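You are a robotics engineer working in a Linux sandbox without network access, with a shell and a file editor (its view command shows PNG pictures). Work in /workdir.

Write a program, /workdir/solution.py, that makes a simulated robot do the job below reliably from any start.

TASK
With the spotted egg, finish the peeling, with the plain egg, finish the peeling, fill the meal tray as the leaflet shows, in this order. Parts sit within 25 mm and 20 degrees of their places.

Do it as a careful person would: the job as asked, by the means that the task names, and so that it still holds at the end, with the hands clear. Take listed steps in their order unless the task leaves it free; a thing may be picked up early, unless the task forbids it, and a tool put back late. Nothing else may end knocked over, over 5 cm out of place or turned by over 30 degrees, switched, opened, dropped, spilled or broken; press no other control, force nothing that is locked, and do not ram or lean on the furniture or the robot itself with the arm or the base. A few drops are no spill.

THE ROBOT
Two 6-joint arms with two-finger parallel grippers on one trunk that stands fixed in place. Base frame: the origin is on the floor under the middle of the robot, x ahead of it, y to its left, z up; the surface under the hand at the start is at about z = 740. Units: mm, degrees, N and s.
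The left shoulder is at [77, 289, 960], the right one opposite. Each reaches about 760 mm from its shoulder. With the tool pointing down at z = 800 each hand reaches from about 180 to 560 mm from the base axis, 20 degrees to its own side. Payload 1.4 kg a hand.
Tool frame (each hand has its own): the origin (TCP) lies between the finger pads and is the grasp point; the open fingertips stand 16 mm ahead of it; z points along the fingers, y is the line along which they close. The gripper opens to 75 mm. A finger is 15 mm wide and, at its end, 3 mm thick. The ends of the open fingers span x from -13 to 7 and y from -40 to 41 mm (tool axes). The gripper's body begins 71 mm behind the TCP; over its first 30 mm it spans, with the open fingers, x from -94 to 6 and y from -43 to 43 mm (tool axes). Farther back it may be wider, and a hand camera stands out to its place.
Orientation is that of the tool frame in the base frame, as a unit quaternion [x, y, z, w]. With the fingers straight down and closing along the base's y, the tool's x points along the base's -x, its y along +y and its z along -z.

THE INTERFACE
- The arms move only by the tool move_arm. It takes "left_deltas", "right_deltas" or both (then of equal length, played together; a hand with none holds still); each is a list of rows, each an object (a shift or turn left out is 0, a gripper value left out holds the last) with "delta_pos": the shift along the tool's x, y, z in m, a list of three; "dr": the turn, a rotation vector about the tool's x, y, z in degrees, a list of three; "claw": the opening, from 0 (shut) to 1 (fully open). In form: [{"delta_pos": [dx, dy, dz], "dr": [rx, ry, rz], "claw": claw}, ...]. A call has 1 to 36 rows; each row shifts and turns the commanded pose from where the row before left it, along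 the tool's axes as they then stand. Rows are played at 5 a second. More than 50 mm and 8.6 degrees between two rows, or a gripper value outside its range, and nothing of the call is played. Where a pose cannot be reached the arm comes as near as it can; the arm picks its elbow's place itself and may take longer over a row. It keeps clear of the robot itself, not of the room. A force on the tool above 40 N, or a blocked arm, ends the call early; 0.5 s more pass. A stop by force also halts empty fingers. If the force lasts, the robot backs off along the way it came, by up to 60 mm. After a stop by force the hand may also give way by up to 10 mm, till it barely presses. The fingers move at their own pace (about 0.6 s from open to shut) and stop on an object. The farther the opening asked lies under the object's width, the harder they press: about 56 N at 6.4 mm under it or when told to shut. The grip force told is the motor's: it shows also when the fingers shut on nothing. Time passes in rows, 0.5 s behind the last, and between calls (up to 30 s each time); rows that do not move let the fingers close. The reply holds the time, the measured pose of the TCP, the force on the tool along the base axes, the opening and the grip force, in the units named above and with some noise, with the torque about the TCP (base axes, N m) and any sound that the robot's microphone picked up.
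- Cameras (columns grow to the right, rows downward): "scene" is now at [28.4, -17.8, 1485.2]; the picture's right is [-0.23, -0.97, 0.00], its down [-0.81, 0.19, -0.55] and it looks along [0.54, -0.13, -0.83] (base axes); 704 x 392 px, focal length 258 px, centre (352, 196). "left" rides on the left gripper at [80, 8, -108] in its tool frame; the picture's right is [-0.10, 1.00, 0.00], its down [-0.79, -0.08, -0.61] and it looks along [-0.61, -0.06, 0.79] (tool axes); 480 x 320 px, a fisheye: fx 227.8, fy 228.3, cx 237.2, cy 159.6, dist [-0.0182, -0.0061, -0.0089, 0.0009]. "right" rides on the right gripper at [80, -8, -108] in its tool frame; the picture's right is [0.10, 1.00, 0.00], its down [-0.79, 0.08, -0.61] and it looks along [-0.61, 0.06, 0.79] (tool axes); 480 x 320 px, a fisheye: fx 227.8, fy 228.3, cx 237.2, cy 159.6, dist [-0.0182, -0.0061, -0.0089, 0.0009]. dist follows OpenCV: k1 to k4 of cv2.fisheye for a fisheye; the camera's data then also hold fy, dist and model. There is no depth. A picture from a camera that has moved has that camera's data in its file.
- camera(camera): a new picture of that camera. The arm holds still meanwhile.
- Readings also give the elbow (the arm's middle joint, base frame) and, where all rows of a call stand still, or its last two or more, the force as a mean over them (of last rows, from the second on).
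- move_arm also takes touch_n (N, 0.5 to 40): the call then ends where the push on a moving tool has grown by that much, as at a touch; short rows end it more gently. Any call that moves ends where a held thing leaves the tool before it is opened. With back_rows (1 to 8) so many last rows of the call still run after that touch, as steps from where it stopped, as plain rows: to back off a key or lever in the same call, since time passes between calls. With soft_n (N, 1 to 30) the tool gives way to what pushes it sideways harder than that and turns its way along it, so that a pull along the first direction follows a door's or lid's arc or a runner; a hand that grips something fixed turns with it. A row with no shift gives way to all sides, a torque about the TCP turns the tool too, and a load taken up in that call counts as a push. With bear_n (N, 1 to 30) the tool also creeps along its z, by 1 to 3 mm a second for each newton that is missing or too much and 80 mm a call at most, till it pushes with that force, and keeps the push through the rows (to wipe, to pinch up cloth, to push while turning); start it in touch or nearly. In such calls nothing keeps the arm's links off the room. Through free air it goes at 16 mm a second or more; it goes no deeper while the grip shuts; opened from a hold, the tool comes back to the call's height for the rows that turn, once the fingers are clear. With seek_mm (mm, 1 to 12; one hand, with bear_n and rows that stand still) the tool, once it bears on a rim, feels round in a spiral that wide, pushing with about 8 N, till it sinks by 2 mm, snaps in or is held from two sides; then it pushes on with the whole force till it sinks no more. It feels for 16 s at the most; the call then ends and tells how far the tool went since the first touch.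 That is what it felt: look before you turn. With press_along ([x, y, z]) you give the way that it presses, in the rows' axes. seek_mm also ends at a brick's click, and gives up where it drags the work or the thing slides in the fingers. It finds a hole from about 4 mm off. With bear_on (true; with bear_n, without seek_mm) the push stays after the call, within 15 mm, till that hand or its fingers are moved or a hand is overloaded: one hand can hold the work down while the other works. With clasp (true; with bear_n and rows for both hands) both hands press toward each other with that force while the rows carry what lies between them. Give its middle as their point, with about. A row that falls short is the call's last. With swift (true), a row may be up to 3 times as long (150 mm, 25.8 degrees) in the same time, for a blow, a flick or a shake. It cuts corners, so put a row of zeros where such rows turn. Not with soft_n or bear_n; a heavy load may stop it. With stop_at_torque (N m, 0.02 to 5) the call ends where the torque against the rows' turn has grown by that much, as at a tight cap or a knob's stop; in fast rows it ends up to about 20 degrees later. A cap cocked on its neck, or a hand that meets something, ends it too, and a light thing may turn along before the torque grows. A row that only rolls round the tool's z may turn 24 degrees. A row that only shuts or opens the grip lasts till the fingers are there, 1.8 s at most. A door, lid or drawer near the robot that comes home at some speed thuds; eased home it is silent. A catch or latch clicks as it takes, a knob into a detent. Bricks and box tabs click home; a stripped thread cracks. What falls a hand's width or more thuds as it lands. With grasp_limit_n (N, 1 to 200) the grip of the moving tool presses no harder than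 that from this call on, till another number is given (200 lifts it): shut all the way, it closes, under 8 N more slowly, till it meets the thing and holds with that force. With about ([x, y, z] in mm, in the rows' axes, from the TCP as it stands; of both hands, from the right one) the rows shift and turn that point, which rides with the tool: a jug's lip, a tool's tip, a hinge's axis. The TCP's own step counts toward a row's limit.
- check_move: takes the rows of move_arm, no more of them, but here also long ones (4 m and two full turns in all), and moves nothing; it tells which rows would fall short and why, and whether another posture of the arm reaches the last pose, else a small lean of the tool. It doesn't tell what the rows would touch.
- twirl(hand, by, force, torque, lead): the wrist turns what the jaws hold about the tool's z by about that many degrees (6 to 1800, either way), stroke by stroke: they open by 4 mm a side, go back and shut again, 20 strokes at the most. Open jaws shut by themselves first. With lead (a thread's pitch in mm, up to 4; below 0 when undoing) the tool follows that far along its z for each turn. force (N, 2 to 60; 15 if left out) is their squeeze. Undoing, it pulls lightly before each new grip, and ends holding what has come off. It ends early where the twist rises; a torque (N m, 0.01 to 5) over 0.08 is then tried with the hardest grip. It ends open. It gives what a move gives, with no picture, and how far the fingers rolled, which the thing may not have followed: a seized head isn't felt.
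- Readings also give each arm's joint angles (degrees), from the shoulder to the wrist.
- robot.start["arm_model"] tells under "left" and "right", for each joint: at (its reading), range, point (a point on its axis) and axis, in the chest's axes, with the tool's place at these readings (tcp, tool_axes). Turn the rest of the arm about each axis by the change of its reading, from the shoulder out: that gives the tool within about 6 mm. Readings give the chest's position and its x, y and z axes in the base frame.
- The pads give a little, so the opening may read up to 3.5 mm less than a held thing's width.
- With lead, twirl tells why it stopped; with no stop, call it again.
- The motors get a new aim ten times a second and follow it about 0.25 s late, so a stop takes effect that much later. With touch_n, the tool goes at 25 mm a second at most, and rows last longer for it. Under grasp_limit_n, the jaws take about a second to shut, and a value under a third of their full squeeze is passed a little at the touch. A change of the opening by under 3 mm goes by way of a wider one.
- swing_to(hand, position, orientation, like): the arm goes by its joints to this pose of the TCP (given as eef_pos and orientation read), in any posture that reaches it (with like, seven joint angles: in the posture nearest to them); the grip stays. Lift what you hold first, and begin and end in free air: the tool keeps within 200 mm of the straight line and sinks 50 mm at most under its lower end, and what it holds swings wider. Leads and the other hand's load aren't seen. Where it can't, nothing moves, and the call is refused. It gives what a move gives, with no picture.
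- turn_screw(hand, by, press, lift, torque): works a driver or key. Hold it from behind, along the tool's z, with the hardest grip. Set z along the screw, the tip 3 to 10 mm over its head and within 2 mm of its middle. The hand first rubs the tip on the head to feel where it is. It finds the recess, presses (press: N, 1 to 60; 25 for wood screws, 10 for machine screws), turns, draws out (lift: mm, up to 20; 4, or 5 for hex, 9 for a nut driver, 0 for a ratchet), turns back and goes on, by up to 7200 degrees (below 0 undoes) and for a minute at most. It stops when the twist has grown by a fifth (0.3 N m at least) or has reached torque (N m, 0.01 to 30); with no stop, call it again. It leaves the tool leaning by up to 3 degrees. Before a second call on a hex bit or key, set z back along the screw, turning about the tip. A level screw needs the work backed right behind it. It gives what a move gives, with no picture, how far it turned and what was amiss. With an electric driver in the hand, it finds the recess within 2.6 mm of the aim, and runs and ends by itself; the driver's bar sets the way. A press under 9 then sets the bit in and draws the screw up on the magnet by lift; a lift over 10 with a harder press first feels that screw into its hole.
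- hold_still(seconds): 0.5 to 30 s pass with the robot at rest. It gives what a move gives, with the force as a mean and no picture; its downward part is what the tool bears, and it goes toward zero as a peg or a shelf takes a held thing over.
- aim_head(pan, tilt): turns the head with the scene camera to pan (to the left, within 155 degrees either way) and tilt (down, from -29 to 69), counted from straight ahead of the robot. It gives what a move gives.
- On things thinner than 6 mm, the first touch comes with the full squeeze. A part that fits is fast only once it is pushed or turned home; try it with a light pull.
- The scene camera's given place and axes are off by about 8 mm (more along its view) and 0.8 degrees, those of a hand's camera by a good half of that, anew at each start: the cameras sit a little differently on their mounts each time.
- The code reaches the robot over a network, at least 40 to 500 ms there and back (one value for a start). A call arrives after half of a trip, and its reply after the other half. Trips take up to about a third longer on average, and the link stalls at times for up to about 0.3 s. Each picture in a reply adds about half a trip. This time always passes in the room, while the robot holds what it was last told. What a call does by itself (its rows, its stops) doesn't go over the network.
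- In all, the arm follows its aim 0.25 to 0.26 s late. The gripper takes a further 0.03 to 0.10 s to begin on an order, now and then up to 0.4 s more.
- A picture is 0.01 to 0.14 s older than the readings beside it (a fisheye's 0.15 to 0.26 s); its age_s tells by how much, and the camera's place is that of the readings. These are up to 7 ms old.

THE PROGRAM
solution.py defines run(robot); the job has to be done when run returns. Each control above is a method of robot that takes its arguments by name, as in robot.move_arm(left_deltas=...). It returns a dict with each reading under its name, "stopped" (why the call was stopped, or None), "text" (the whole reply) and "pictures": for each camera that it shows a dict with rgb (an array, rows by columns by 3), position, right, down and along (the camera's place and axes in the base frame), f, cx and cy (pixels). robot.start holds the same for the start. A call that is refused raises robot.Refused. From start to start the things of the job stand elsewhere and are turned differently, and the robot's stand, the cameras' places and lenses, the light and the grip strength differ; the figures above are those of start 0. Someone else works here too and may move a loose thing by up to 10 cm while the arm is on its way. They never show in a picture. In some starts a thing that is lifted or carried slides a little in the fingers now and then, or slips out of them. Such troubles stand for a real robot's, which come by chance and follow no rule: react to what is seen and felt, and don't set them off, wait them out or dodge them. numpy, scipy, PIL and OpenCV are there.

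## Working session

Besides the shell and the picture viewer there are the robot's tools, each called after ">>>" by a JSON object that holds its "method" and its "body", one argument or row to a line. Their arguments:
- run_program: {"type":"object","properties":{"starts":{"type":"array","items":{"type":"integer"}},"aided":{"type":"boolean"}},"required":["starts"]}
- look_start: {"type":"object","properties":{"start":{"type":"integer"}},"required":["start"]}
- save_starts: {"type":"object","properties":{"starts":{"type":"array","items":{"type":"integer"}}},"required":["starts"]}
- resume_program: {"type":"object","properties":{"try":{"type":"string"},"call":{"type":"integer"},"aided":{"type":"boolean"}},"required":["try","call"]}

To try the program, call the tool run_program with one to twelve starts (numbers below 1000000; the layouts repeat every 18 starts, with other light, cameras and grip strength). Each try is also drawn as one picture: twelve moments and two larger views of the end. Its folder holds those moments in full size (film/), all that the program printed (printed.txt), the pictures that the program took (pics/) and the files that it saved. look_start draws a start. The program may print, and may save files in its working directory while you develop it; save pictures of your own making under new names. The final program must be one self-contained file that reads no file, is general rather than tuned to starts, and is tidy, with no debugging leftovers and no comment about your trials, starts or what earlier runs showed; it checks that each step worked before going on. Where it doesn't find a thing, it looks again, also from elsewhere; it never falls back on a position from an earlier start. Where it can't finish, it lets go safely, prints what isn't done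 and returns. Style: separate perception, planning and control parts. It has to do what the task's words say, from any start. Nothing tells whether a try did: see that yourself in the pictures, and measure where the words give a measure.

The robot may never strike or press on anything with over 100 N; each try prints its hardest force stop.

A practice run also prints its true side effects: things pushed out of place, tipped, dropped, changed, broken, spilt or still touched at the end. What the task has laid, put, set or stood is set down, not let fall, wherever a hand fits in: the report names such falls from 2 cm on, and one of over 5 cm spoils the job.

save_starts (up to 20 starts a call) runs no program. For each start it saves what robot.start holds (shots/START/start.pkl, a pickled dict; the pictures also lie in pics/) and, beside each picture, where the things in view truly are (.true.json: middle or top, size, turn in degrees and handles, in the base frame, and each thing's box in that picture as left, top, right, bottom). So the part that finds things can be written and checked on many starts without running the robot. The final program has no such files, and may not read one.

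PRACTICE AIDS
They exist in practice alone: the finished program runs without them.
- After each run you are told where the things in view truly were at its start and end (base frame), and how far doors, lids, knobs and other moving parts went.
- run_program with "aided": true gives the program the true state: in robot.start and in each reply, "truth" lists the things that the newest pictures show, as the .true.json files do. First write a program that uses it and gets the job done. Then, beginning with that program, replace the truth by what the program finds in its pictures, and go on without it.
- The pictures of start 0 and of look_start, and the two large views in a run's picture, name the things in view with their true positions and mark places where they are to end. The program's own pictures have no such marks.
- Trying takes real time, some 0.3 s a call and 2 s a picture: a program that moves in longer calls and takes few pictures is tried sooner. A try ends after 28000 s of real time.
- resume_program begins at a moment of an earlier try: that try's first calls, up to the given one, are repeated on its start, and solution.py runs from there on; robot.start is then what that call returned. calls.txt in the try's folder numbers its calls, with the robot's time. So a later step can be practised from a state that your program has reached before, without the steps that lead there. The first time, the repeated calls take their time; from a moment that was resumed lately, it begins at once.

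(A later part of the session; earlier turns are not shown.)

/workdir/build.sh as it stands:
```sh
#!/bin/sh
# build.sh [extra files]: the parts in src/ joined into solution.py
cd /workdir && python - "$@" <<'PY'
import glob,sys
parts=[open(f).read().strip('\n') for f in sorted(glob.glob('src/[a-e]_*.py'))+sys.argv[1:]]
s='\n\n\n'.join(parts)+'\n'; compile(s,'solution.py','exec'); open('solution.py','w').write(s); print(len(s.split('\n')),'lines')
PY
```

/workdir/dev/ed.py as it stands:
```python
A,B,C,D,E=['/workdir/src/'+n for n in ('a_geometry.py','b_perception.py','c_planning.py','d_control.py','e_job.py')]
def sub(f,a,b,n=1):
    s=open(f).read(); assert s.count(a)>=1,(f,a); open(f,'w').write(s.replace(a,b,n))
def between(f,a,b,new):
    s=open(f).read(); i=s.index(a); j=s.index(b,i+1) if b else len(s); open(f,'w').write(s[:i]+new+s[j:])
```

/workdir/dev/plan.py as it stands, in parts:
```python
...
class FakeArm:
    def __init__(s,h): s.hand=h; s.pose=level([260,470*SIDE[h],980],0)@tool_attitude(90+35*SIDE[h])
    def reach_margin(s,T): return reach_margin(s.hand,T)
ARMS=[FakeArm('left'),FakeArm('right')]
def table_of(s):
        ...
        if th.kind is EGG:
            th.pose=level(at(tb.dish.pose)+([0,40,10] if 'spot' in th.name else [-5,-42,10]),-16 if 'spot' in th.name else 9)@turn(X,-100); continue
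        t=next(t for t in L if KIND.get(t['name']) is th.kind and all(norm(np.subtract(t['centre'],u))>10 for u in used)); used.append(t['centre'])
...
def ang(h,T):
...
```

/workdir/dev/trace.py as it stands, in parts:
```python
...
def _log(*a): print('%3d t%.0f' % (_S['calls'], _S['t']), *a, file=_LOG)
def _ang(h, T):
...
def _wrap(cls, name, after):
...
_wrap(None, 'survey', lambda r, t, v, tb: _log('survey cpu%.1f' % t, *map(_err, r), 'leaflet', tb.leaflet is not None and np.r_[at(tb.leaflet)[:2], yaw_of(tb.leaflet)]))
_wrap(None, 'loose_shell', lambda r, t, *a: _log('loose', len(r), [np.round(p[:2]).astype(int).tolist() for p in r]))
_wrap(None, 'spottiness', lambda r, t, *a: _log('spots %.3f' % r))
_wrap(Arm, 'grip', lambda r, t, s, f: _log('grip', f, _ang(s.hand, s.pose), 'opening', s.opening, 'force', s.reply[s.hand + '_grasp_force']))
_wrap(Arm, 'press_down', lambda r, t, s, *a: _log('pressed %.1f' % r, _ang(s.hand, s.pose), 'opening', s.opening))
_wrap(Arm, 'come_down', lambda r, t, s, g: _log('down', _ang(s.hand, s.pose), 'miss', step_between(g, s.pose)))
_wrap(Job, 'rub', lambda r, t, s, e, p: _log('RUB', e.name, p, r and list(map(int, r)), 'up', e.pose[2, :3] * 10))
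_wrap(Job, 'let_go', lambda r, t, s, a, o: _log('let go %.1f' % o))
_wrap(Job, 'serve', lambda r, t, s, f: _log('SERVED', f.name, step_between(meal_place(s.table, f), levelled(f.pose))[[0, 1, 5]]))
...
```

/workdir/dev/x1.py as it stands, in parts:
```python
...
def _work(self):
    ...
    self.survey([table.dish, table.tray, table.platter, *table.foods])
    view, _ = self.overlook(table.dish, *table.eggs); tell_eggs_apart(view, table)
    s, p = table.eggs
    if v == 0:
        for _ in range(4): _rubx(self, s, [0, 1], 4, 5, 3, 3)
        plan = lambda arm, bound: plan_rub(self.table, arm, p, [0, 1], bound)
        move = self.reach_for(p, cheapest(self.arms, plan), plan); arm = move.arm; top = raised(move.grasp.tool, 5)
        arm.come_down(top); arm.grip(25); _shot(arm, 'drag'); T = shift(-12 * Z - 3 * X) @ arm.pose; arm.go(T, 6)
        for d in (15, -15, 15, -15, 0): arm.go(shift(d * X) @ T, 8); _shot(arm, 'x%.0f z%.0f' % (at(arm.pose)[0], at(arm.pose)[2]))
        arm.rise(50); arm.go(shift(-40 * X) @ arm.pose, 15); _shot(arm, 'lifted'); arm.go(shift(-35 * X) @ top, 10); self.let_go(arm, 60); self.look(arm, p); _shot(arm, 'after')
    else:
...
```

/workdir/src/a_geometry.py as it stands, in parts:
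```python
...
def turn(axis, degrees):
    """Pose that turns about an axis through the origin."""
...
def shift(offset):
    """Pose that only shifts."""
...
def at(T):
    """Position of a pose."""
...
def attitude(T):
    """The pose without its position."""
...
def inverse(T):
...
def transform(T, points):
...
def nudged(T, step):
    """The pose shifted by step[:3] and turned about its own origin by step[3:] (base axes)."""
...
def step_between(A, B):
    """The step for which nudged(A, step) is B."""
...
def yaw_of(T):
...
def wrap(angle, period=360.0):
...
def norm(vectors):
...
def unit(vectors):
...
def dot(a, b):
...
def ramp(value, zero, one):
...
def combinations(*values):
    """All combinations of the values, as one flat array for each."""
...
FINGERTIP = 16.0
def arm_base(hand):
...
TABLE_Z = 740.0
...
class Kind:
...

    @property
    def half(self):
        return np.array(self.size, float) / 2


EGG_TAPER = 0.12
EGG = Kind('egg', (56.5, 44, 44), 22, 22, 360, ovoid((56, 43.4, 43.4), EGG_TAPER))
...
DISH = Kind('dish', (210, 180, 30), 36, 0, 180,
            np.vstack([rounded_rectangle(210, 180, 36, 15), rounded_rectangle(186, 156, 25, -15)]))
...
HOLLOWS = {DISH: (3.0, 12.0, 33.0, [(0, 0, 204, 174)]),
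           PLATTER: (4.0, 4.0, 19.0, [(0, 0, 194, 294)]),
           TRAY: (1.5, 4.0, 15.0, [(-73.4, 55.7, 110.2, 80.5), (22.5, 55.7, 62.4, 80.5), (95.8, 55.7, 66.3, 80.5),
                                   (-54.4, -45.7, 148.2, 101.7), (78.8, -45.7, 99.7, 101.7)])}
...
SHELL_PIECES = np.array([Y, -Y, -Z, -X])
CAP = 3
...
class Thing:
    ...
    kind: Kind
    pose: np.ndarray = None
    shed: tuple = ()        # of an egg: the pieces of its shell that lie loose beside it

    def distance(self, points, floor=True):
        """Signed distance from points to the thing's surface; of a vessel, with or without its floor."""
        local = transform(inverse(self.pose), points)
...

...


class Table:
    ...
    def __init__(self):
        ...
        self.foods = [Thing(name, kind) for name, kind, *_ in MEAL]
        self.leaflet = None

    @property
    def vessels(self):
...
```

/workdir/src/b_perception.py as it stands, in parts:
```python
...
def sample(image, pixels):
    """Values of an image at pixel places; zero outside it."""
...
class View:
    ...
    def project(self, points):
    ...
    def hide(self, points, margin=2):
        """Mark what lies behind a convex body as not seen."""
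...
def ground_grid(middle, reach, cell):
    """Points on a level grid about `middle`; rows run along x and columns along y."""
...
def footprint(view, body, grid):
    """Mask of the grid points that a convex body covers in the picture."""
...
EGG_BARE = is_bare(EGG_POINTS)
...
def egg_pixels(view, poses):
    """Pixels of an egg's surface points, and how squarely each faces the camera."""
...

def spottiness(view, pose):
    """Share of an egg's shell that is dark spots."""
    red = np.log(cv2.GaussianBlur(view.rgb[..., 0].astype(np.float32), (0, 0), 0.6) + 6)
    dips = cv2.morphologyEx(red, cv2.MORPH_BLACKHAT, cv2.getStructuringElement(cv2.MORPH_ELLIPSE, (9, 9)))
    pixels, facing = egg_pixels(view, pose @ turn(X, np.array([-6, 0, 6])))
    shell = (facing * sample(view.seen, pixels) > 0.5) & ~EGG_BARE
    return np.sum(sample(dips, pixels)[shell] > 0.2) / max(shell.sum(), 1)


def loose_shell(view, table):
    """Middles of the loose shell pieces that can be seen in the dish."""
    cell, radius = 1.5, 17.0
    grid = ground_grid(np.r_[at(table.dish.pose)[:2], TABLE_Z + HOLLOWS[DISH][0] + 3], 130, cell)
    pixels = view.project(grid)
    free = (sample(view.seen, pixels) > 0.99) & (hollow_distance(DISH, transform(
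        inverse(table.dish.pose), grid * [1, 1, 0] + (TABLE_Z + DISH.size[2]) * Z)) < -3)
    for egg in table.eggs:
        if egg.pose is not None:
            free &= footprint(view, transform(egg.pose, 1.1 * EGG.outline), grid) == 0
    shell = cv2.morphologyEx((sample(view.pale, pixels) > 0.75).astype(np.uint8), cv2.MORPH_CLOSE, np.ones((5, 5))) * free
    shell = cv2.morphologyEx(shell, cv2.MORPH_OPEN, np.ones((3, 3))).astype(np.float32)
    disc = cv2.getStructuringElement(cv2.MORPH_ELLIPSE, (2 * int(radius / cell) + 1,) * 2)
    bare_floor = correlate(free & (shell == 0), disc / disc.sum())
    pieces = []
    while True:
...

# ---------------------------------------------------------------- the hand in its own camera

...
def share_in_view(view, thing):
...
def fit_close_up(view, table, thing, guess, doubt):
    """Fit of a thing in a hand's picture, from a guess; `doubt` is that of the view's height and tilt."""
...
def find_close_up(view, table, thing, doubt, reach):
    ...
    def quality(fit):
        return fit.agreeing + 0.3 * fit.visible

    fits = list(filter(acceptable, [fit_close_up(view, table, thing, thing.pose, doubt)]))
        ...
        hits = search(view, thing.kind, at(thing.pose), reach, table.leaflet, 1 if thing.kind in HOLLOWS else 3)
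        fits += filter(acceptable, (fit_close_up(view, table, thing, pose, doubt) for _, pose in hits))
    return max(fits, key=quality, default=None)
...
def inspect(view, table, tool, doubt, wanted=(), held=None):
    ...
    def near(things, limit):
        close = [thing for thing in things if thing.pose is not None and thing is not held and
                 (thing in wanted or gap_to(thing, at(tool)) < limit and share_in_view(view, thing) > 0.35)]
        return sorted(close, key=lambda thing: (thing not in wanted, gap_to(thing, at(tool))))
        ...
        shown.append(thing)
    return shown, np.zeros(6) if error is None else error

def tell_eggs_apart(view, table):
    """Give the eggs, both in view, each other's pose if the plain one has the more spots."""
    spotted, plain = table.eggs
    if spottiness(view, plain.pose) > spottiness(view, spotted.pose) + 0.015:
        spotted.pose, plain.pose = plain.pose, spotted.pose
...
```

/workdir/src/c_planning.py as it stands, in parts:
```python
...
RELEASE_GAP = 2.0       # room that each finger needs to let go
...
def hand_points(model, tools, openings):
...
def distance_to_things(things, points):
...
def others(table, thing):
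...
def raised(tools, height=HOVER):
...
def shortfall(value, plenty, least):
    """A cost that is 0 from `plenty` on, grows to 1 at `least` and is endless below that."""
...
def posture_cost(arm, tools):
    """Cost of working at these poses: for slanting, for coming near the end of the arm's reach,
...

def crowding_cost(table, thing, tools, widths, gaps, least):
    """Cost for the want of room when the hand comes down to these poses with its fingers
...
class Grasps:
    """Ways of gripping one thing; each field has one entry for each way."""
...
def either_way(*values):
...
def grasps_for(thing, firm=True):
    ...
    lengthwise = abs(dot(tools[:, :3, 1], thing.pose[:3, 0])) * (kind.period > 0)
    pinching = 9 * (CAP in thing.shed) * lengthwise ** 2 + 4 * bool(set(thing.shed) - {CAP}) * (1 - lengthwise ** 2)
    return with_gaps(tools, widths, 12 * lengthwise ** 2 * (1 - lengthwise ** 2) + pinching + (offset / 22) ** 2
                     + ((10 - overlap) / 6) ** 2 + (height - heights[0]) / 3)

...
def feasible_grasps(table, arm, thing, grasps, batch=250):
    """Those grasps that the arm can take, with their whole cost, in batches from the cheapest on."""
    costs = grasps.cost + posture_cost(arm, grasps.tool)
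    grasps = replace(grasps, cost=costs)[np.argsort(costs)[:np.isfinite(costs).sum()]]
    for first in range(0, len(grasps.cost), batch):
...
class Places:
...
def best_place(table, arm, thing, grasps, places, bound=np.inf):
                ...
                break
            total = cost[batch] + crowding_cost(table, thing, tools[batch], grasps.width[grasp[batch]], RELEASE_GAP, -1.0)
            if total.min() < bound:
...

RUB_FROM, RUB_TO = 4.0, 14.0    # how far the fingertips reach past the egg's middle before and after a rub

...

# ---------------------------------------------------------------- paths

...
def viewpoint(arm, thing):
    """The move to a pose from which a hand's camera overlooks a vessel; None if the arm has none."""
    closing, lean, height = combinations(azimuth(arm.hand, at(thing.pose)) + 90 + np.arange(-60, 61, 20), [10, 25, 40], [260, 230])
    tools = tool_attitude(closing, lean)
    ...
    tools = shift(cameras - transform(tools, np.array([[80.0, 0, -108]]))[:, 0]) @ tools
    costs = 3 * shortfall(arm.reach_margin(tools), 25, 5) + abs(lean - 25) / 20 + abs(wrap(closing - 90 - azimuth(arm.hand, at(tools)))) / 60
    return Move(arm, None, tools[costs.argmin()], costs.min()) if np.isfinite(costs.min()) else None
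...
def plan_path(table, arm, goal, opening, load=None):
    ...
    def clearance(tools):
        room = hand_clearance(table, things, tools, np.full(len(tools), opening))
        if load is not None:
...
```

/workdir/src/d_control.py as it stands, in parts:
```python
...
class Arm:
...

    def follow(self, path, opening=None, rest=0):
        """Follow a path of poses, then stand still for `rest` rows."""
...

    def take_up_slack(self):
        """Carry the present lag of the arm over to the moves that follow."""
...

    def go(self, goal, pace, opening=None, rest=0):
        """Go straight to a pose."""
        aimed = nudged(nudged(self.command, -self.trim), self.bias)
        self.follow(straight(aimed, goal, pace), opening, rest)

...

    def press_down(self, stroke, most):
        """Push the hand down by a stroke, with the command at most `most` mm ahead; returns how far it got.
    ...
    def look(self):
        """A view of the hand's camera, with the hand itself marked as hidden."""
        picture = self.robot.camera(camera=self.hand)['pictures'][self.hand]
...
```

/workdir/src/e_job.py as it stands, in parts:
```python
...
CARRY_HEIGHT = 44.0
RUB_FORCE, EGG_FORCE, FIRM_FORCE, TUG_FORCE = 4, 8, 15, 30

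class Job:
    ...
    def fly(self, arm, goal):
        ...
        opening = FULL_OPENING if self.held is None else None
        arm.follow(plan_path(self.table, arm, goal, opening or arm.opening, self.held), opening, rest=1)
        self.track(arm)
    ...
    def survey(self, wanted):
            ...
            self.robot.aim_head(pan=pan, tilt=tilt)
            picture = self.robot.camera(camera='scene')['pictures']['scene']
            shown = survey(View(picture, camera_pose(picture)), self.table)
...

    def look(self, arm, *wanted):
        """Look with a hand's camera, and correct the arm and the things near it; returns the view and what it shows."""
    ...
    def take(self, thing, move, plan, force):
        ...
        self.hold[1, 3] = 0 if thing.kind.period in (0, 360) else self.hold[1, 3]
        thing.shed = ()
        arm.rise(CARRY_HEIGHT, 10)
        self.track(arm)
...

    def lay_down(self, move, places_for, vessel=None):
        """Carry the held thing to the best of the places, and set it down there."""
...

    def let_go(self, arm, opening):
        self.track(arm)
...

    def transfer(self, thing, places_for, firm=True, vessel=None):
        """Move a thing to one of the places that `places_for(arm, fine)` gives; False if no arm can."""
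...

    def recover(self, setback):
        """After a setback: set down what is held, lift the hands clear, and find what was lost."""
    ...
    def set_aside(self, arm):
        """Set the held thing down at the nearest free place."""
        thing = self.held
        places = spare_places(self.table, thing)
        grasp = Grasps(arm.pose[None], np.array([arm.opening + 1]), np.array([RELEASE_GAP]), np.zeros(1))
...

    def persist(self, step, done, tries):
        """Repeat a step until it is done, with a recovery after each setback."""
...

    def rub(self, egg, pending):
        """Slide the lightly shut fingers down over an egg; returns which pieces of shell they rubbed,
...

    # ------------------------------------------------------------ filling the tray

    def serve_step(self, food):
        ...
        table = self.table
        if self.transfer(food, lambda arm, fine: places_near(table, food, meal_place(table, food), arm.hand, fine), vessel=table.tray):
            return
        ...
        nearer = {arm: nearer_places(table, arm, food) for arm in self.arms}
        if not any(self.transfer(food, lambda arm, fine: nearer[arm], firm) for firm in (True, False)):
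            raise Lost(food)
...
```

View /workdir/tmp/a.png

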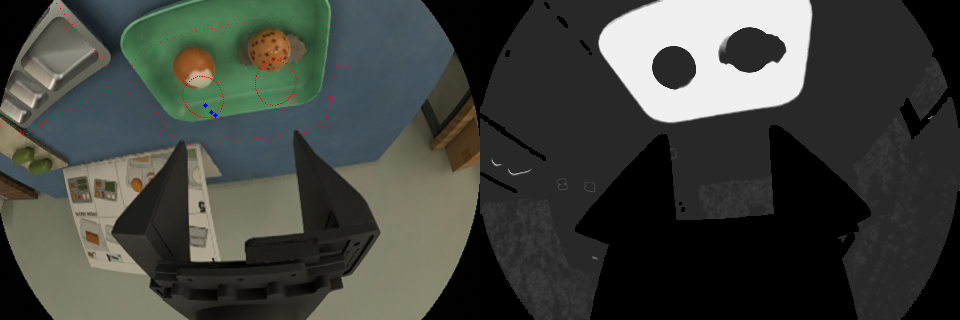

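```bash
cd /workdir && python - <<'EOF'
exec(open('/workdir/dev/ed.py').read())
# geometry
sub(A,"    shed: tuple = ()        # of an egg: the pieces of its shell that lie loose beside it\n","")
sub(A,"CAP = 3\n","FLANKS, UNDERSIDE, CAP = (0, 1), 2, 3\n")
sub(A,"        self.leaflet = None\n","        self.leaflet = None\n        self.litter = []    # where loose pieces of shell lie, in the dish's frame\n")
# perception
between(B,"def spottiness","# ---------------------------------------------------------------- the hand in",'''def spottiness(view, pose):
    """Share of an egg's brown that is dark spots; NaN if too little of it shows."""
    size = int(4.5 * view.focal[0] / norm(at(pose) - at(view.pose))) * 2 + 1
    red = np.log(cv2.GaussianBlur(view.rgb[..., 0].astype(np.float32), (0, 0), 0.6) + 6)
    dips = np.minimum(np.log(cv2.medianBlur(view.rgb[..., 0].copy(), size + 4) + 6.0) - red,
                      cv2.morphologyEx(red, cv2.MORPH_BLACKHAT, cv2.getStructuringElement(cv2.MORPH_ELLIPSE, (size, size))))
    pixels, facing = egg_pixels(view, pose @ turn(X, np.arange(-6, 7, 3)))
    brown = (facing * sample(view.seen, pixels) > 0.6) & ~EGG_BARE & (sample(view.orange, pixels) > 0.5)
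    return np.mean(sample(dips, pixels)[brown] > 0.2) if brown.sum() > 60 else np.nan


def shell_area(view, table, spot):
    """Area (mm²) of the loose shell that shows on the dish's floor about a spot."""
    view, cell, radius = copy(view), 1.5, 36
    for egg in table.eggs:
        view.hide(transform(egg.pose, 1.12 * EGG.outline))
    grid = ground_grid(np.r_[spot[:2], TABLE_Z + HOLLOWS[DISH][0] + 3], radius, cell)
    pixels = view.project(grid)
    in_dish = footprint(view, transform(table.dish.pose, DISH.outline * [0.93, 0.93, 1]), grid)
    shell = in_dish * (norm((grid - spot)[..., :2]) < radius) * (sample(view.seen & (view.red > -0.25), pixels) > 0.9)
    return cv2.morphologyEx(shell.astype(np.uint8), cv2.MORPH_OPEN, np.ones((3, 3))).sum() * cell ** 2


''')
sub(B,"spottiness(view, spotted.pose) + 0.015","spottiness(view, spotted.pose) + 0.025")
sub(B,'''    return shown, np.zeros(6) if''','''    if all(egg in shown for egg in table.eggs):
        tell_eggs_apart(view, table)
    return shown, np.zeros(6) if''')
sub(B,'''        return fit.agreeing + 0.3 * fit.visible
''','''        turned = abs(wrap(yaw_of(fit.pose) - yaw_of(thing.pose), thing.kind.period or 1))
        strayed = norm(at(fit.pose) - at(thing.pose))
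        return fit.agreeing + 0.5 * fit.visible - 0.15 * ramp(turned, 15, 80) - 0.15 * ramp(strayed, 15, 100)
''')
sub(B,'''        fits += filter(acceptable, (fit_close_up(view, table, thing, pose, doubt) for _, pose in hits))''','''        guesses = [pose for _, pose in hits]
        if thing.kind in HOLLOWS:
            guesses += [shift(at(pose)) @ attitude(thing.pose) for pose in guesses]
        fits += filter(acceptable, (fit_close_up(view, table, thing, pose, doubt) for pose in guesses))''')
sub(B,"share_in_view(view, thing) > 0.35)]","share_in_view(view, thing) > (0.35 if thing.kind in HOLLOWS else 0.65))]")
# planning
sub(C,"""    pinching = 9 * (CAP in thing.shed) * lengthwise ** 2 + 4 * bool(set(thing.shed) - {CAP}) * (1 - lengthwise ** 2)
    return with_gaps(tools, widths, 12 * lengthwise ** 2 * (1 - lengthwise ** 2) + pinching + (offset / 22) ** 2
""","""    return with_gaps(tools, widths, 40 * lengthwise ** 2 * (1 - lengthwise ** 2) + (offset / 22) ** 2
""")
sub(C,'''    costs = grasps.cost + posture_cost(arm, grasps.tool)
''','''    fingertips = hand_points(np.array([[0, 4, FINGERTIP, 1], [0, -4, FINGERTIP, -1]]), grasps.tool, grasps.width)
    costs = grasps.cost + posture_cost(arm, grasps.tool) + 3 * litter_at(table, fingertips, 26).sum(-1)
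''')
sub(C,'''def crowding_cost''','''def litter_at(table, points, radius):
    """How much loose shell lies within a radius of each point, seen from above."""
    pieces = transform(table.dish.pose, np.array(table.litter)) if table.litter else []
    return sum((ramp(norm((points - piece)[..., :2]), radius, radius - 16) for piece in pieces), np.zeros(points.shape[:-1]))


def crowding_cost''')
sub(C,'''    pose: np.ndarray
    cost: np.ndarray

''','''    pose: np.ndarray
    cost: np.ndarray
    play: float = RELEASE_GAP   # room that the hand needs there on each side

''')
sub(C,"grasps.width[grasp[batch]], RELEASE_GAP, -1.0)","grasps.width[grasp[batch]], places.play, -1.0)")
between(C,"RUB_FROM, RUB_TO =","# ---------------------------------------------------------------- paths",'''# A piece of shell comes off when something has slid some way over it: the pads do that on the
# flanks, and the floor of the dish on the underside and the blunt end.

RUB_FROM, RUB_TO = 3.0, 16.0    # how far the fingertips reach past the egg's middle before and after a rub
SCOUR_SWAY = 9.0                # how far an egg is drawn over the floor to each side


def plan_rub(table, arm, egg, bound=np.inf):
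    """The move whose grasp is the lower end of a stroke down an egg's flanks; or None."""
    closing, lean, tilt = combinations(np.add.outer([90, 270], either_way(8)).ravel(), np.arange(-10, 27, 4), either_way(5))
    tools, widths = tools_at(egg, closing, lean, tilt, np.full(len(lean), RUB_TO - 1))
    off_flank = np.degrees(np.arccos(abs(tools[:, :3, 1] @ egg.pose[:3, 1]).clip(0, 1)))
    costs = (wrap(closing, 90) / 6) ** 2 + (lean / 14) ** 2 + (tilt / 5) ** 2 + shortfall(-off_flank, -15, -32)
    best = min((some[some.cost.argmin()] for _, some in feasible_grasps(table, arm, egg, with_gaps(tools, widths, costs))
                if len(some.cost)), key=lambda grasp: grasp.cost, default=None)
    return Move(arm, best, best.tool, best.cost) if best is not None and best.cost < bound else None


def places_in_dish(table, arm, egg, cost_of, most):
    """The cheapest free level poses for an egg in the dish, and their costs.
    `cost_of` gets the poses and how far each lies beyond the middle of the dish."""
    outward = unit((at(table.dish.pose) - arm_base(arm.hand)) * [1, 1, 0])
    grid = transform(table.dish.pose, ground_grid(np.zeros(3), DISH.half[:2] - 38, 8).reshape(-1, 3))
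    return free_places(table, egg, grid, yaw_of(egg.pose) + np.array(either_way(12, 24, 45, 90)), most=most, cost_of=lambda poses: (
        cost_of(poses, dot(at(poses) - at(table.dish.pose), outward)) + (wrap(yaw_of(poses) - yaw_of(egg.pose)) / 45) ** 2))


def resting_places(table, arm, egg):
    """Places on the near side of the dish where an egg lies with its flanks level, and with room all round."""
    def cost_of(poses, beyond):
        beside = transform(poses, np.array([[44.0, 0, 0], [-44, 0, 0], [0, 40, 0], [0, -40, 0]]))
        room = distance_to_things(others(table, egg), beside + 8 * Z).min(-1)
        return (3 * litter_at(table, at(poses), 40) + 1.5 * litter_at(table, beside, 26).sum(-1)
                + 3 * ramp(room, 14, -6) ** 2 + ((beyond + 20) / 25) ** 2)

    poses, costs = places_in_dish(table, arm, egg, cost_of, 25)
    which, roll = combinations(np.arange(len(costs)), np.arange(-180, 180, 10))
    return Places(poses[which] @ turn(X, roll), costs[which] + np.minimum((wrap(roll, 180) / 14) ** 2, 9 + abs(wrap(roll, 180)) / 10))


def scouring_places(table, arm, egg, piece):
    """Clean places on the far side of the dish where an egg would touch the floor with a piece of its shell."""
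    def cost_of(poses, beyond):
        return 6 * litter_at(table, at(poses), 42) + 5 * ramp(beyond, 48, -10) + norm(at(poses) - at(egg.pose)) / 80

    poses, costs = places_in_dish(table, arm, egg, cost_of, 25)
    roll_now = np.degrees(np.arctan2(egg.pose[2, 1], egg.pose[2, 2]))
    rolls, pitches = (roll_now + np.array(either_way(10)), [-52, -60, -68]) if piece == CAP else (roll_now + np.arange(0, 360, 10), [0])
    which, roll, pitch = combinations(np.arange(len(costs)), rolls, pitches)
    poses = poses[which] @ turn(Y, pitch) @ turn(X, roll)
    poses[:, 2, 3] += norm(poses[:, 2, :3] * EGG.half) - EGG.half[2]
    off_floor = np.degrees(np.arccos(np.clip(-poses[:, 2, :3] @ SHELL_PIECES[piece], -1, 1)))
    costs = costs[which] + 3 * (shortfall(-off_floor, -20, -40) if piece == CAP else shortfall(-off_floor, -8, -31))
    return Places(poses[np.isfinite(costs)], costs[np.isfinite(costs)], SCOUR_SWAY)


''')
sub(C,"[10, 25, 40], [260, 230])","[5, 15, 25, 40], [250, 220])")
sub(C,"abs(lean - 25) / 20","abs(lean - 15) / 20")
# control
between(D,"    def press_down","    def look",'''    def _pressing(self, pose, depth):
        """The aim with which the tool presses straight down at a pose. The soft joints
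        give way outward under a load, so that aim lies inward as well as below."""
        inward = unit((arm_base(self.hand) - at(pose)) * [1, 1, 0])
        return shift(depth * (OUTWARD_DRIFT * inward - Z)) @ pose

    def stroke_down(self, length, enough):
        """Push the hand down step by step, for a length or until `enough()`; returns how far it went."""
        start, gone, depth = self.pose, 0.0, 5.0
        while gone < length and depth < 36 and not enough():
            depth += 4
            self.go(self._pressing(shift(-gone * Z) @ start, depth), 6)
            gone, depth = at(start)[2] - at(self.pose)[2], depth + gone - (at(start)[2] - at(self.pose)[2])
        self.go(self.pose, 12)
        return gone

    def scour(self, pose, depth, sway):
        """Press what is held on the floor at a pose, and draw it to and fro along the closing line."""
        pressed, across = self._pressing(pose, depth), sway * unit(pose[:3, 1] * [1, 1, 0])
        stops = [self.aim] + [shift(side * across) @ pressed for side in (0, 1, -1, 1, -1, 0)] + [pose]
        self.follow(np.vstack([straight(a, b, 12) for a, b in zip(stops, stops[1:])]))

''')
sub(D,'''        aimed = nudged(nudged(self.command, -self.trim), self.bias)
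        self.follow(straight(aimed, goal, pace), opening, rest)''','''        self.follow(straight(self.aim, goal, pace), opening)''')
sub(D,"def go(self, goal, pace, opening=None, rest=0)","def go(self, goal, pace, opening=None)")
between(D,"    def follow","    def take_up_slack",'''    def follow(self, path, opening=None):
        self._play(self._within_reach(nudged(nudged(path, -self.bias), self.trim)), opening)

''')
sub(D,'''    def reach_margin''','''    @property
    def aim(self):
        """The pose that the arm was last told to take."""
        return nudged(nudged(self.command, -self.trim), self.bias)

    def reach_margin''')
sub(D,'''        picture = self.robot.camera(''','''        for _ in range(4):
            before = self.reading
            self._play([self.command])
            if norm(step_between(before, self.reading) * [1, 1, 1, 3, 3, 3]) < 2.5:
                break
        picture = self.robot.camera(''')
sub(D,'"""A view of the hand\'s camera, with','"""A view of the hand\'s camera once it is steady, with')
# job
sub(E,", opening, rest=1)",", opening)")
sub(E,"        thing.shed = ()\n","")
sub(E,"RUB_FORCE, EGG_FORCE, FIRM_FORCE, TUG_FORCE = 4, 8, 15, 30","RUB_FORCE, EGG_FORCE, FIRM_FORCE, TUG_FORCE = 2, 8, 15, 30\nSHELL_THICKNESS = 1.7   # what a piece adds to the opening once it is loose under a pad")
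between(E,"    def lay_down","    def let_go",'''    def placing(self, arm, places):
        """The best move of the held thing to one of the places, or None."""
        grasp = Grasps(arm.pose[None], np.array([arm.opening + 1]), np.array([RELEASE_GAP]), np.zeros(1))
        return best_place(self.table, arm, self.held, grasp, places)

    def carry(self, arm, place, places_for, vessel=None):
        """Carry the held thing over a place, renewing that after each look; returns the place and the last view."""
        wanted = [vessel] if vessel else []
        for _ in range(5):
            self.travel(arm, raised(place, CARRY_HEIGHT))
            view, shown = self.look(arm, *wanted)
            if vessel and vessel not in shown:
                raise Lost(vessel)
            move = self.placing(arm, places_for(arm, True))
            if move is None:
                raise Setback(f'no room to set the {self.held.name} down')
            place = move.place
            if is_close(arm.pose, raised(place, CARRY_HEIGHT)):
                break
        return place, view

    def lay_down(self, arm, place, places_for, vessel=None):
        """Set the held thing down at the best of the places, and see where it has come to rest."""
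        thing = self.held
        place, _ = self.carry(arm, place, places_for, vessel)
        arm.come_over(place, LAST_LOOK)
        arm.come_down(raised(place, -2))
        self.let_go(arm, release_opening(self.table, thing, arm.pose, arm.opening + 1.5))
        if thing not in self.look(arm, thing)[1]:
            raise Lost(thing)

''')
between(E,"    def transfer","    def recover",'''    def pick_up(self, thing, places_for, force, firm=True):
        """Take a thing with a grip that suits one of the places; returns the move, or None if no arm has one."""
        def plan(arm, bound):
            return plan_move(self.table, arm, thing, grasps_for(thing, firm), places_for(arm, False), bound)

        move = cheapest(self.arms, plan)
        return move and self.take(thing, move, plan, force)

    def transfer(self, thing, places_for, vessel=None, firm=True):
        """Move a thing to one of the places that `places_for(arm, fine)` gives; False if no arm can."""
        move = self.pick_up(thing, places_for, EGG_FORCE if thing.kind is EGG else FIRM_FORCE if firm else TUG_FORCE, firm)
        if move:
            self.lay_down(move.arm, move.place, places_for, vessel)
        return move is not None

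''')
between(E,"        thing = self.held\n        places = spare_places","    def persist",'''        places = spare_places(self.table, self.held)
        move = self.placing(arm, places)
        if move is None:
            raise Setback(f'no room to set the {self.held.name} down')
        self.lay_down(arm, move.place, lambda arm, fine: places)

''')
between(E,"    def rub(self","    # ------------------------------------------------------------ filling",'''    def note_litter(self, position):
        self.table.litter.append(transform(inverse(self.table.dish.pose), position[None])[0])

    def scour(self, arm, piece):
        """Rub a piece of the held egg's shell off on the floor of the dish; returns whether it then lies there."""
        table, egg = self.table, self.held

        def places_for(arm, fine):
            return scouring_places(table, arm, egg, piece)

        move = self.placing(arm, places_for(arm, True))
        if move is None:
            return False
        place, view = self.carry(arm, move.place, places_for, table.dish)
        spot, hover = at(place @ self.hold), arm.pose
        before = shell_area(view, table, spot)
        for depth in (14, 20):
            arm.come_over(place, LAST_LOOK)
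            arm.take_up_slack()
            arm.scour(place, depth, SCOUR_SWAY + 2)
            arm.go(hover, 12)
            if shell_area(self.look(arm)[0], table, spot) > before + 150:
                self.note_litter(spot)
                return True
        return False

    def scour_egg(self, egg, work):
        """In one hold, rub the cap and the underside off an egg, as far as they are still to do."""
        table = self.table
        pieces = [piece for piece in (CAP, UNDERSIDE) if work[piece] > 0]

        def resting(arm, fine):
            return resting_places(table, arm, egg)

        move = self.pick_up(egg, lambda arm, fine: scouring_places(table, arm, egg, pieces[0]), FIRM_FORCE)
        if move is None:
            return self.turn_egg(egg)
        for piece in pieces:
            work[piece] = 0 if self.scour(move.arm, piece) else work[piece] - 0.5
        move = self.placing(move.arm, resting(move.arm, True))
        if move is None:
            raise Setback(f'no room to set the {egg.name} down')
        self.lay_down(move.arm, move.place, resting, table.dish)

    def turn_egg(self, egg):
        if not self.transfer(egg, lambda arm, fine: resting_places(self.table, arm, egg), self.table.dish):
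            raise Setback(f'no way to grip the {egg.name}')

    def rub_flanks(self, egg, work):
        """Slide the lightly shut fingers down an egg's flanks. Each piece that comes loose parts them a little."""
        def plan(arm, bound):
            return plan_rub(self.table, arm, egg, bound)

        move = cheapest(self.arms, plan)
        if move is None:
            return self.turn_egg(egg)
        move = self.reach_for(egg, move, plan)
        arm, top = move.arm, raised(move.grasp.tool, RUB_TO - RUB_FROM - 1)
        arm.come_down(top)
        arm.settle(top, 2.0)
        arm.grip(RUB_FORCE)
        if not -6 < arm.opening - move.grasp.width < 7:
            raise Setback(f'the fingers did not close on the {egg.name}')
        left, snug = [piece for piece in FLANKS if work[piece] > 0], arm.opening

        def loosened():
            return max(0, int((arm.opening - snug) / SHELL_THICKNESS + 0.4))

        for side in (1, -1):
            self.note_litter(at(egg.pose) + 32 * side * arm.pose[:3, 1])
        stroke = arm.stroke_down(RUB_TO - RUB_FROM, lambda: loosened() >= len(left))
        work[left] -= stroke / 24
        work[left[:loosened()]] = 0
        self.let_go(arm, release_opening(self.table, egg, arm.pose, arm.opening + 1.5))
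        if egg not in self.look(arm, egg)[1]:
            raise Lost(egg)

    def peel(self, egg):
        """Take the shell off an egg. A piece is done with once it was seen or felt to come loose,
        or has been rubbed several times as far as a piece needs."""
        work = np.ones(len(SHELL_PIECES))

        def step():
            (self.scour_egg if max(work[[CAP, UNDERSIDE]]) > 0 else self.rub_flanks)(egg, work)

        if self.persist(step, lambda: max(work) <= 0, 12):
            self.peeled.append(egg)

''')
sub(E,"arm.hand, fine), vessel=table.tray)","arm.hand, fine), table.tray)")
sub(E,"lambda arm, fine: nearer[arm], firm)","lambda arm, fine: nearer[arm], firm=firm)")
sub(E,'''        view, _ = self.overlook(table.dish, *table.eggs)
        tell_eggs_apart(view, table)
''','''        self.overlook(table.dish, *table.eggs)
''')
T='/workdir/dev/trace.py'
between(T,"_wrap(None, 'loose_shell'","_wrap(Arm, 'grip'","_wrap(None, 'shell_area', lambda r, t, *a: _log('area %.0f' % r))\n")
between(T,"_wrap(Arm, 'press_down'","_wrap(Arm, 'come_down'","_wrap(Arm, 'stroke_down', lambda r, t, s, *a: _log('pressed %.1f' % r, _ang(s.hand, s.pose), 'opening', s.opening))\n_wrap(Arm, 'scour', lambda r, t, s, p, *a: _log('scoured', _ang(s.hand, s.pose), 'miss', step_between(p, s.pose)[:3], 'opening', s.opening))\n")
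between(T,"_wrap(Job, 'rub'","_wrap(Job, 'let_go'","for _n in ('rub_flanks', 'scour_egg'): _wrap(Job, _n, lambda r, t, s, e, w: _log('RUB', e.name, w, 'up', e.pose[2, :3] * 10))\n")
EOF
cat > dev/peelonly.py <<'EOF'
def _work(self):
    table = self.table
    self.survey([table.dish, table.tray, table.platter, *table.foods])
    self.overlook(table.dish, *table.eggs)
    for egg in table.eggs:
        self.peel(egg)
        self.overlook(table.dish, *table.eggs); _log('PEELED')
Job.work = _work
EOF
./build.sh dev/trace.py dev/peelonly.py
sed -i 's/@turn(X,-100)/@turn(X,-22)/' dev/plan.py
cat > tmp/t.py <<'EOF'
exec(open('/workdir/dev/plan.py').read())
for s in (0,6,13):
    tb=table_of(s); D=at(tb.dish.pose)
    for e in tb.eggs:
        t=time.time(); m=cheapest(ARMS,lambda a,b:plan_move(tb,a,e,grasps_for(e),scouring_places(tb,a,e,CAP),b)); a=m.arm
        print(s,e.name,'%.1fs'%(time.time()-t),'%.1f'%m.cost,ang(a.hand,m.grasp.tool)); hold=inverse(m.grasp.tool)@e.pose; keep=a.pose; a.pose=m.grasp.tool
        for pl in (CAP,UNDERSIDE,None):
            t=time.time(); P=scouring_places(tb,a,e,pl) if pl else resting_places(tb,a,e)
            m=best_place(tb,a,e,Grasps(a.pose[None],np.array([44.5]),np.array([2.]),np.zeros(1)),P)
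            if m is None: print('   none',pl); continue
            a.pose=m.place; e.pose=m.place@hold; print('  ',pl,'%.1fs %.1f'%(time.time()-t,m.cost),at(e.pose)-D,'yaw %.0f'%yaw_of(e.pose),e.pose[2,:3]*10,ang(a.hand,m.place))
            if pl: tb.litter.append(transform(inverse(tb.dish.pose),at(e.pose)[None])[0])
        m=plan_rub(tb,a,e); print('   rub',m and (m.cost,ang(a.hand,m.place)))
        for sg in (1,-1): tb.litter.append(transform(inverse(tb.dish.pose),at(e.pose)[None]+32*sg*e.pose[:3,1])[0])
        a.pose=keep
    for f in tb.eggs:
        m=cheapest(ARMS,lambda a,b:plan_move(tb,a,f,grasps_for(f),places_near(tb,f,meal_place(tb,f),a.hand),b)); print('  serve',m and ('%.1f'%m.cost,ang(m.arm.hand,m.grasp.tool),ang(m.arm.hand,m.place))); f.pose=meal_place(tb,f)
EOF
python tmp/t.py
```

```text
2072 lines
0 spotted egg 4.8s 13.9 (r484 c-21 l0 t10)
   3 0.2s 9.2 [32.  32.  14.1] yaw -28 [ 7.9 -3.3  5.2] (r513 c-27 l52 t11)
   none 2
   None 0.2s 4.1 [-16.  40.  10.] yaw -40 [-0.  -3.4  9.4] (r468 c-45 l-1 t11)
   rub (np.float64(0.8467022318845717), '(r468 c-30 l2 t0)')
0 plain egg 1.6s 10.3 (r499 c27 l0 t-19)
   3 0.3s 7.0 [ 32.  -48.   14.1] yaw 9 [ 7.9 -1.3  6. ] (r530 c19 l51 t-6)
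   2 0.3s 6.3 [48. -8. 10.] yaw 54 [ 0.  -2.1  9.8] (r541 c67 l0 t-10)
   None 0.3s 1.8 [-32. -40.  10.] yaw 66 [ 0. -0. 10.] (r475 c85 l-1 t2)
   rub (np.float64(0.14527451482275913), '(r475 c86 l-1 t0)')
  serve ('6.2', '(r470 c-120 l-12 t0)', '(r455 c52 l3 t0)')
  serve ('3.6', '(r473 c-4 l5 t0)', '(r485 c48 l5 t0)')
6 spotted egg 1.0s 9.4 (r482 c-24 l0 t10)
   3 0.2s 7.6 [32.  48.  14.1] yaw -28 [ 7.9 -3.3  5.2] (r513 c-37 l51 t0)
   2 0.2s 7.6 [48.  8. 10.] yaw -52 [ 0.  -3.7  9.3] (r527 c-56 l-1 t10)
   None 0.3s 3.8 [-24.  40.  10.] yaw -52 [ 0.  -3.4  9.4] (r459 c-60 l0 t12)
   rub (np.float64(0.5883930205998648), '(r459 c-61 l2 t0)')
6 plain egg 1.6s 10.5 (r473 c10 l-1 t-9)
   3 0.3s 8.2 [ 32.  -32.   14.1] yaw -3 [ 7.9 -1.3  6. ] (r506 c-2 l51 t0)
   2 0.3s 7.4 [-24. -40.  10.] yaw -3 [-0.  -2.1  9.8] (r454 c-1 l-1 t0)
   None 0.2s 4.2 [-16. -48.  10.] yaw -15 [-0. -0. 10.] (r462 c-12 l-1 t12)
   rub (np.float64(1.322922785684068), '(r461 c-12 l2 t0)')
  serve ('7.7', '(r459 c44 l0 t0)', '(r434 c-113 l-4 t1)')
  serve ('4.2', '(r464 c-103 l4 t0)', '(r467 c41 l5 t0)')
13 spotted egg 0.9s 10.0 (r478 c-18 l0 t10)
   3 0.2s 8.0 [32.  48.  14.1] yaw -28 [ 7.9 -3.3  5.2] (r507 c-31 l51 t0)
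   2 0.2s 8.9 [48.  8. 10.] yaw -52 [ 0.  -3.7  9.3] (r526 c-50 l-1 t10)
   None 0.2s 3.8 [-16.  40.  10.] yaw -40 [ 0.  -3.4  9.4] (r462 c-42 l0 t12)
   rub (np.float64(0.5883930205998665), '(r462 c-42 l2 t0)')
13 plain egg 0.9s 9.8 (r476 c16 l-1 t-9)
   3 0.2s 7.8 [ 32.  -48.   14.1] yaw 9 [ 7.9 -2.3  5.7] (r510 c8 l51 t-6)
   2 0.2s 7.5 [-24. -40.  10.] yaw 9 [ 0.  -2.1  9.8] (r458 c16 l-1 t0)
   None 0.2s 4.7 [-32. -48.  10.] yaw 21 [ 0.  -1.7  9.8] (r451 c29 l0 t2)
   rub (np.float64(0.2402721698594458), '(r450 c29 l-1 t0)')
  serve ('4.8', '(r462 c47 l11 t0)', '(r544 c110 l-17 t0)')
  serve ('6.6', '(r451 c-60 l11 t0)', '(r560 c-59 l37 t0)')
```

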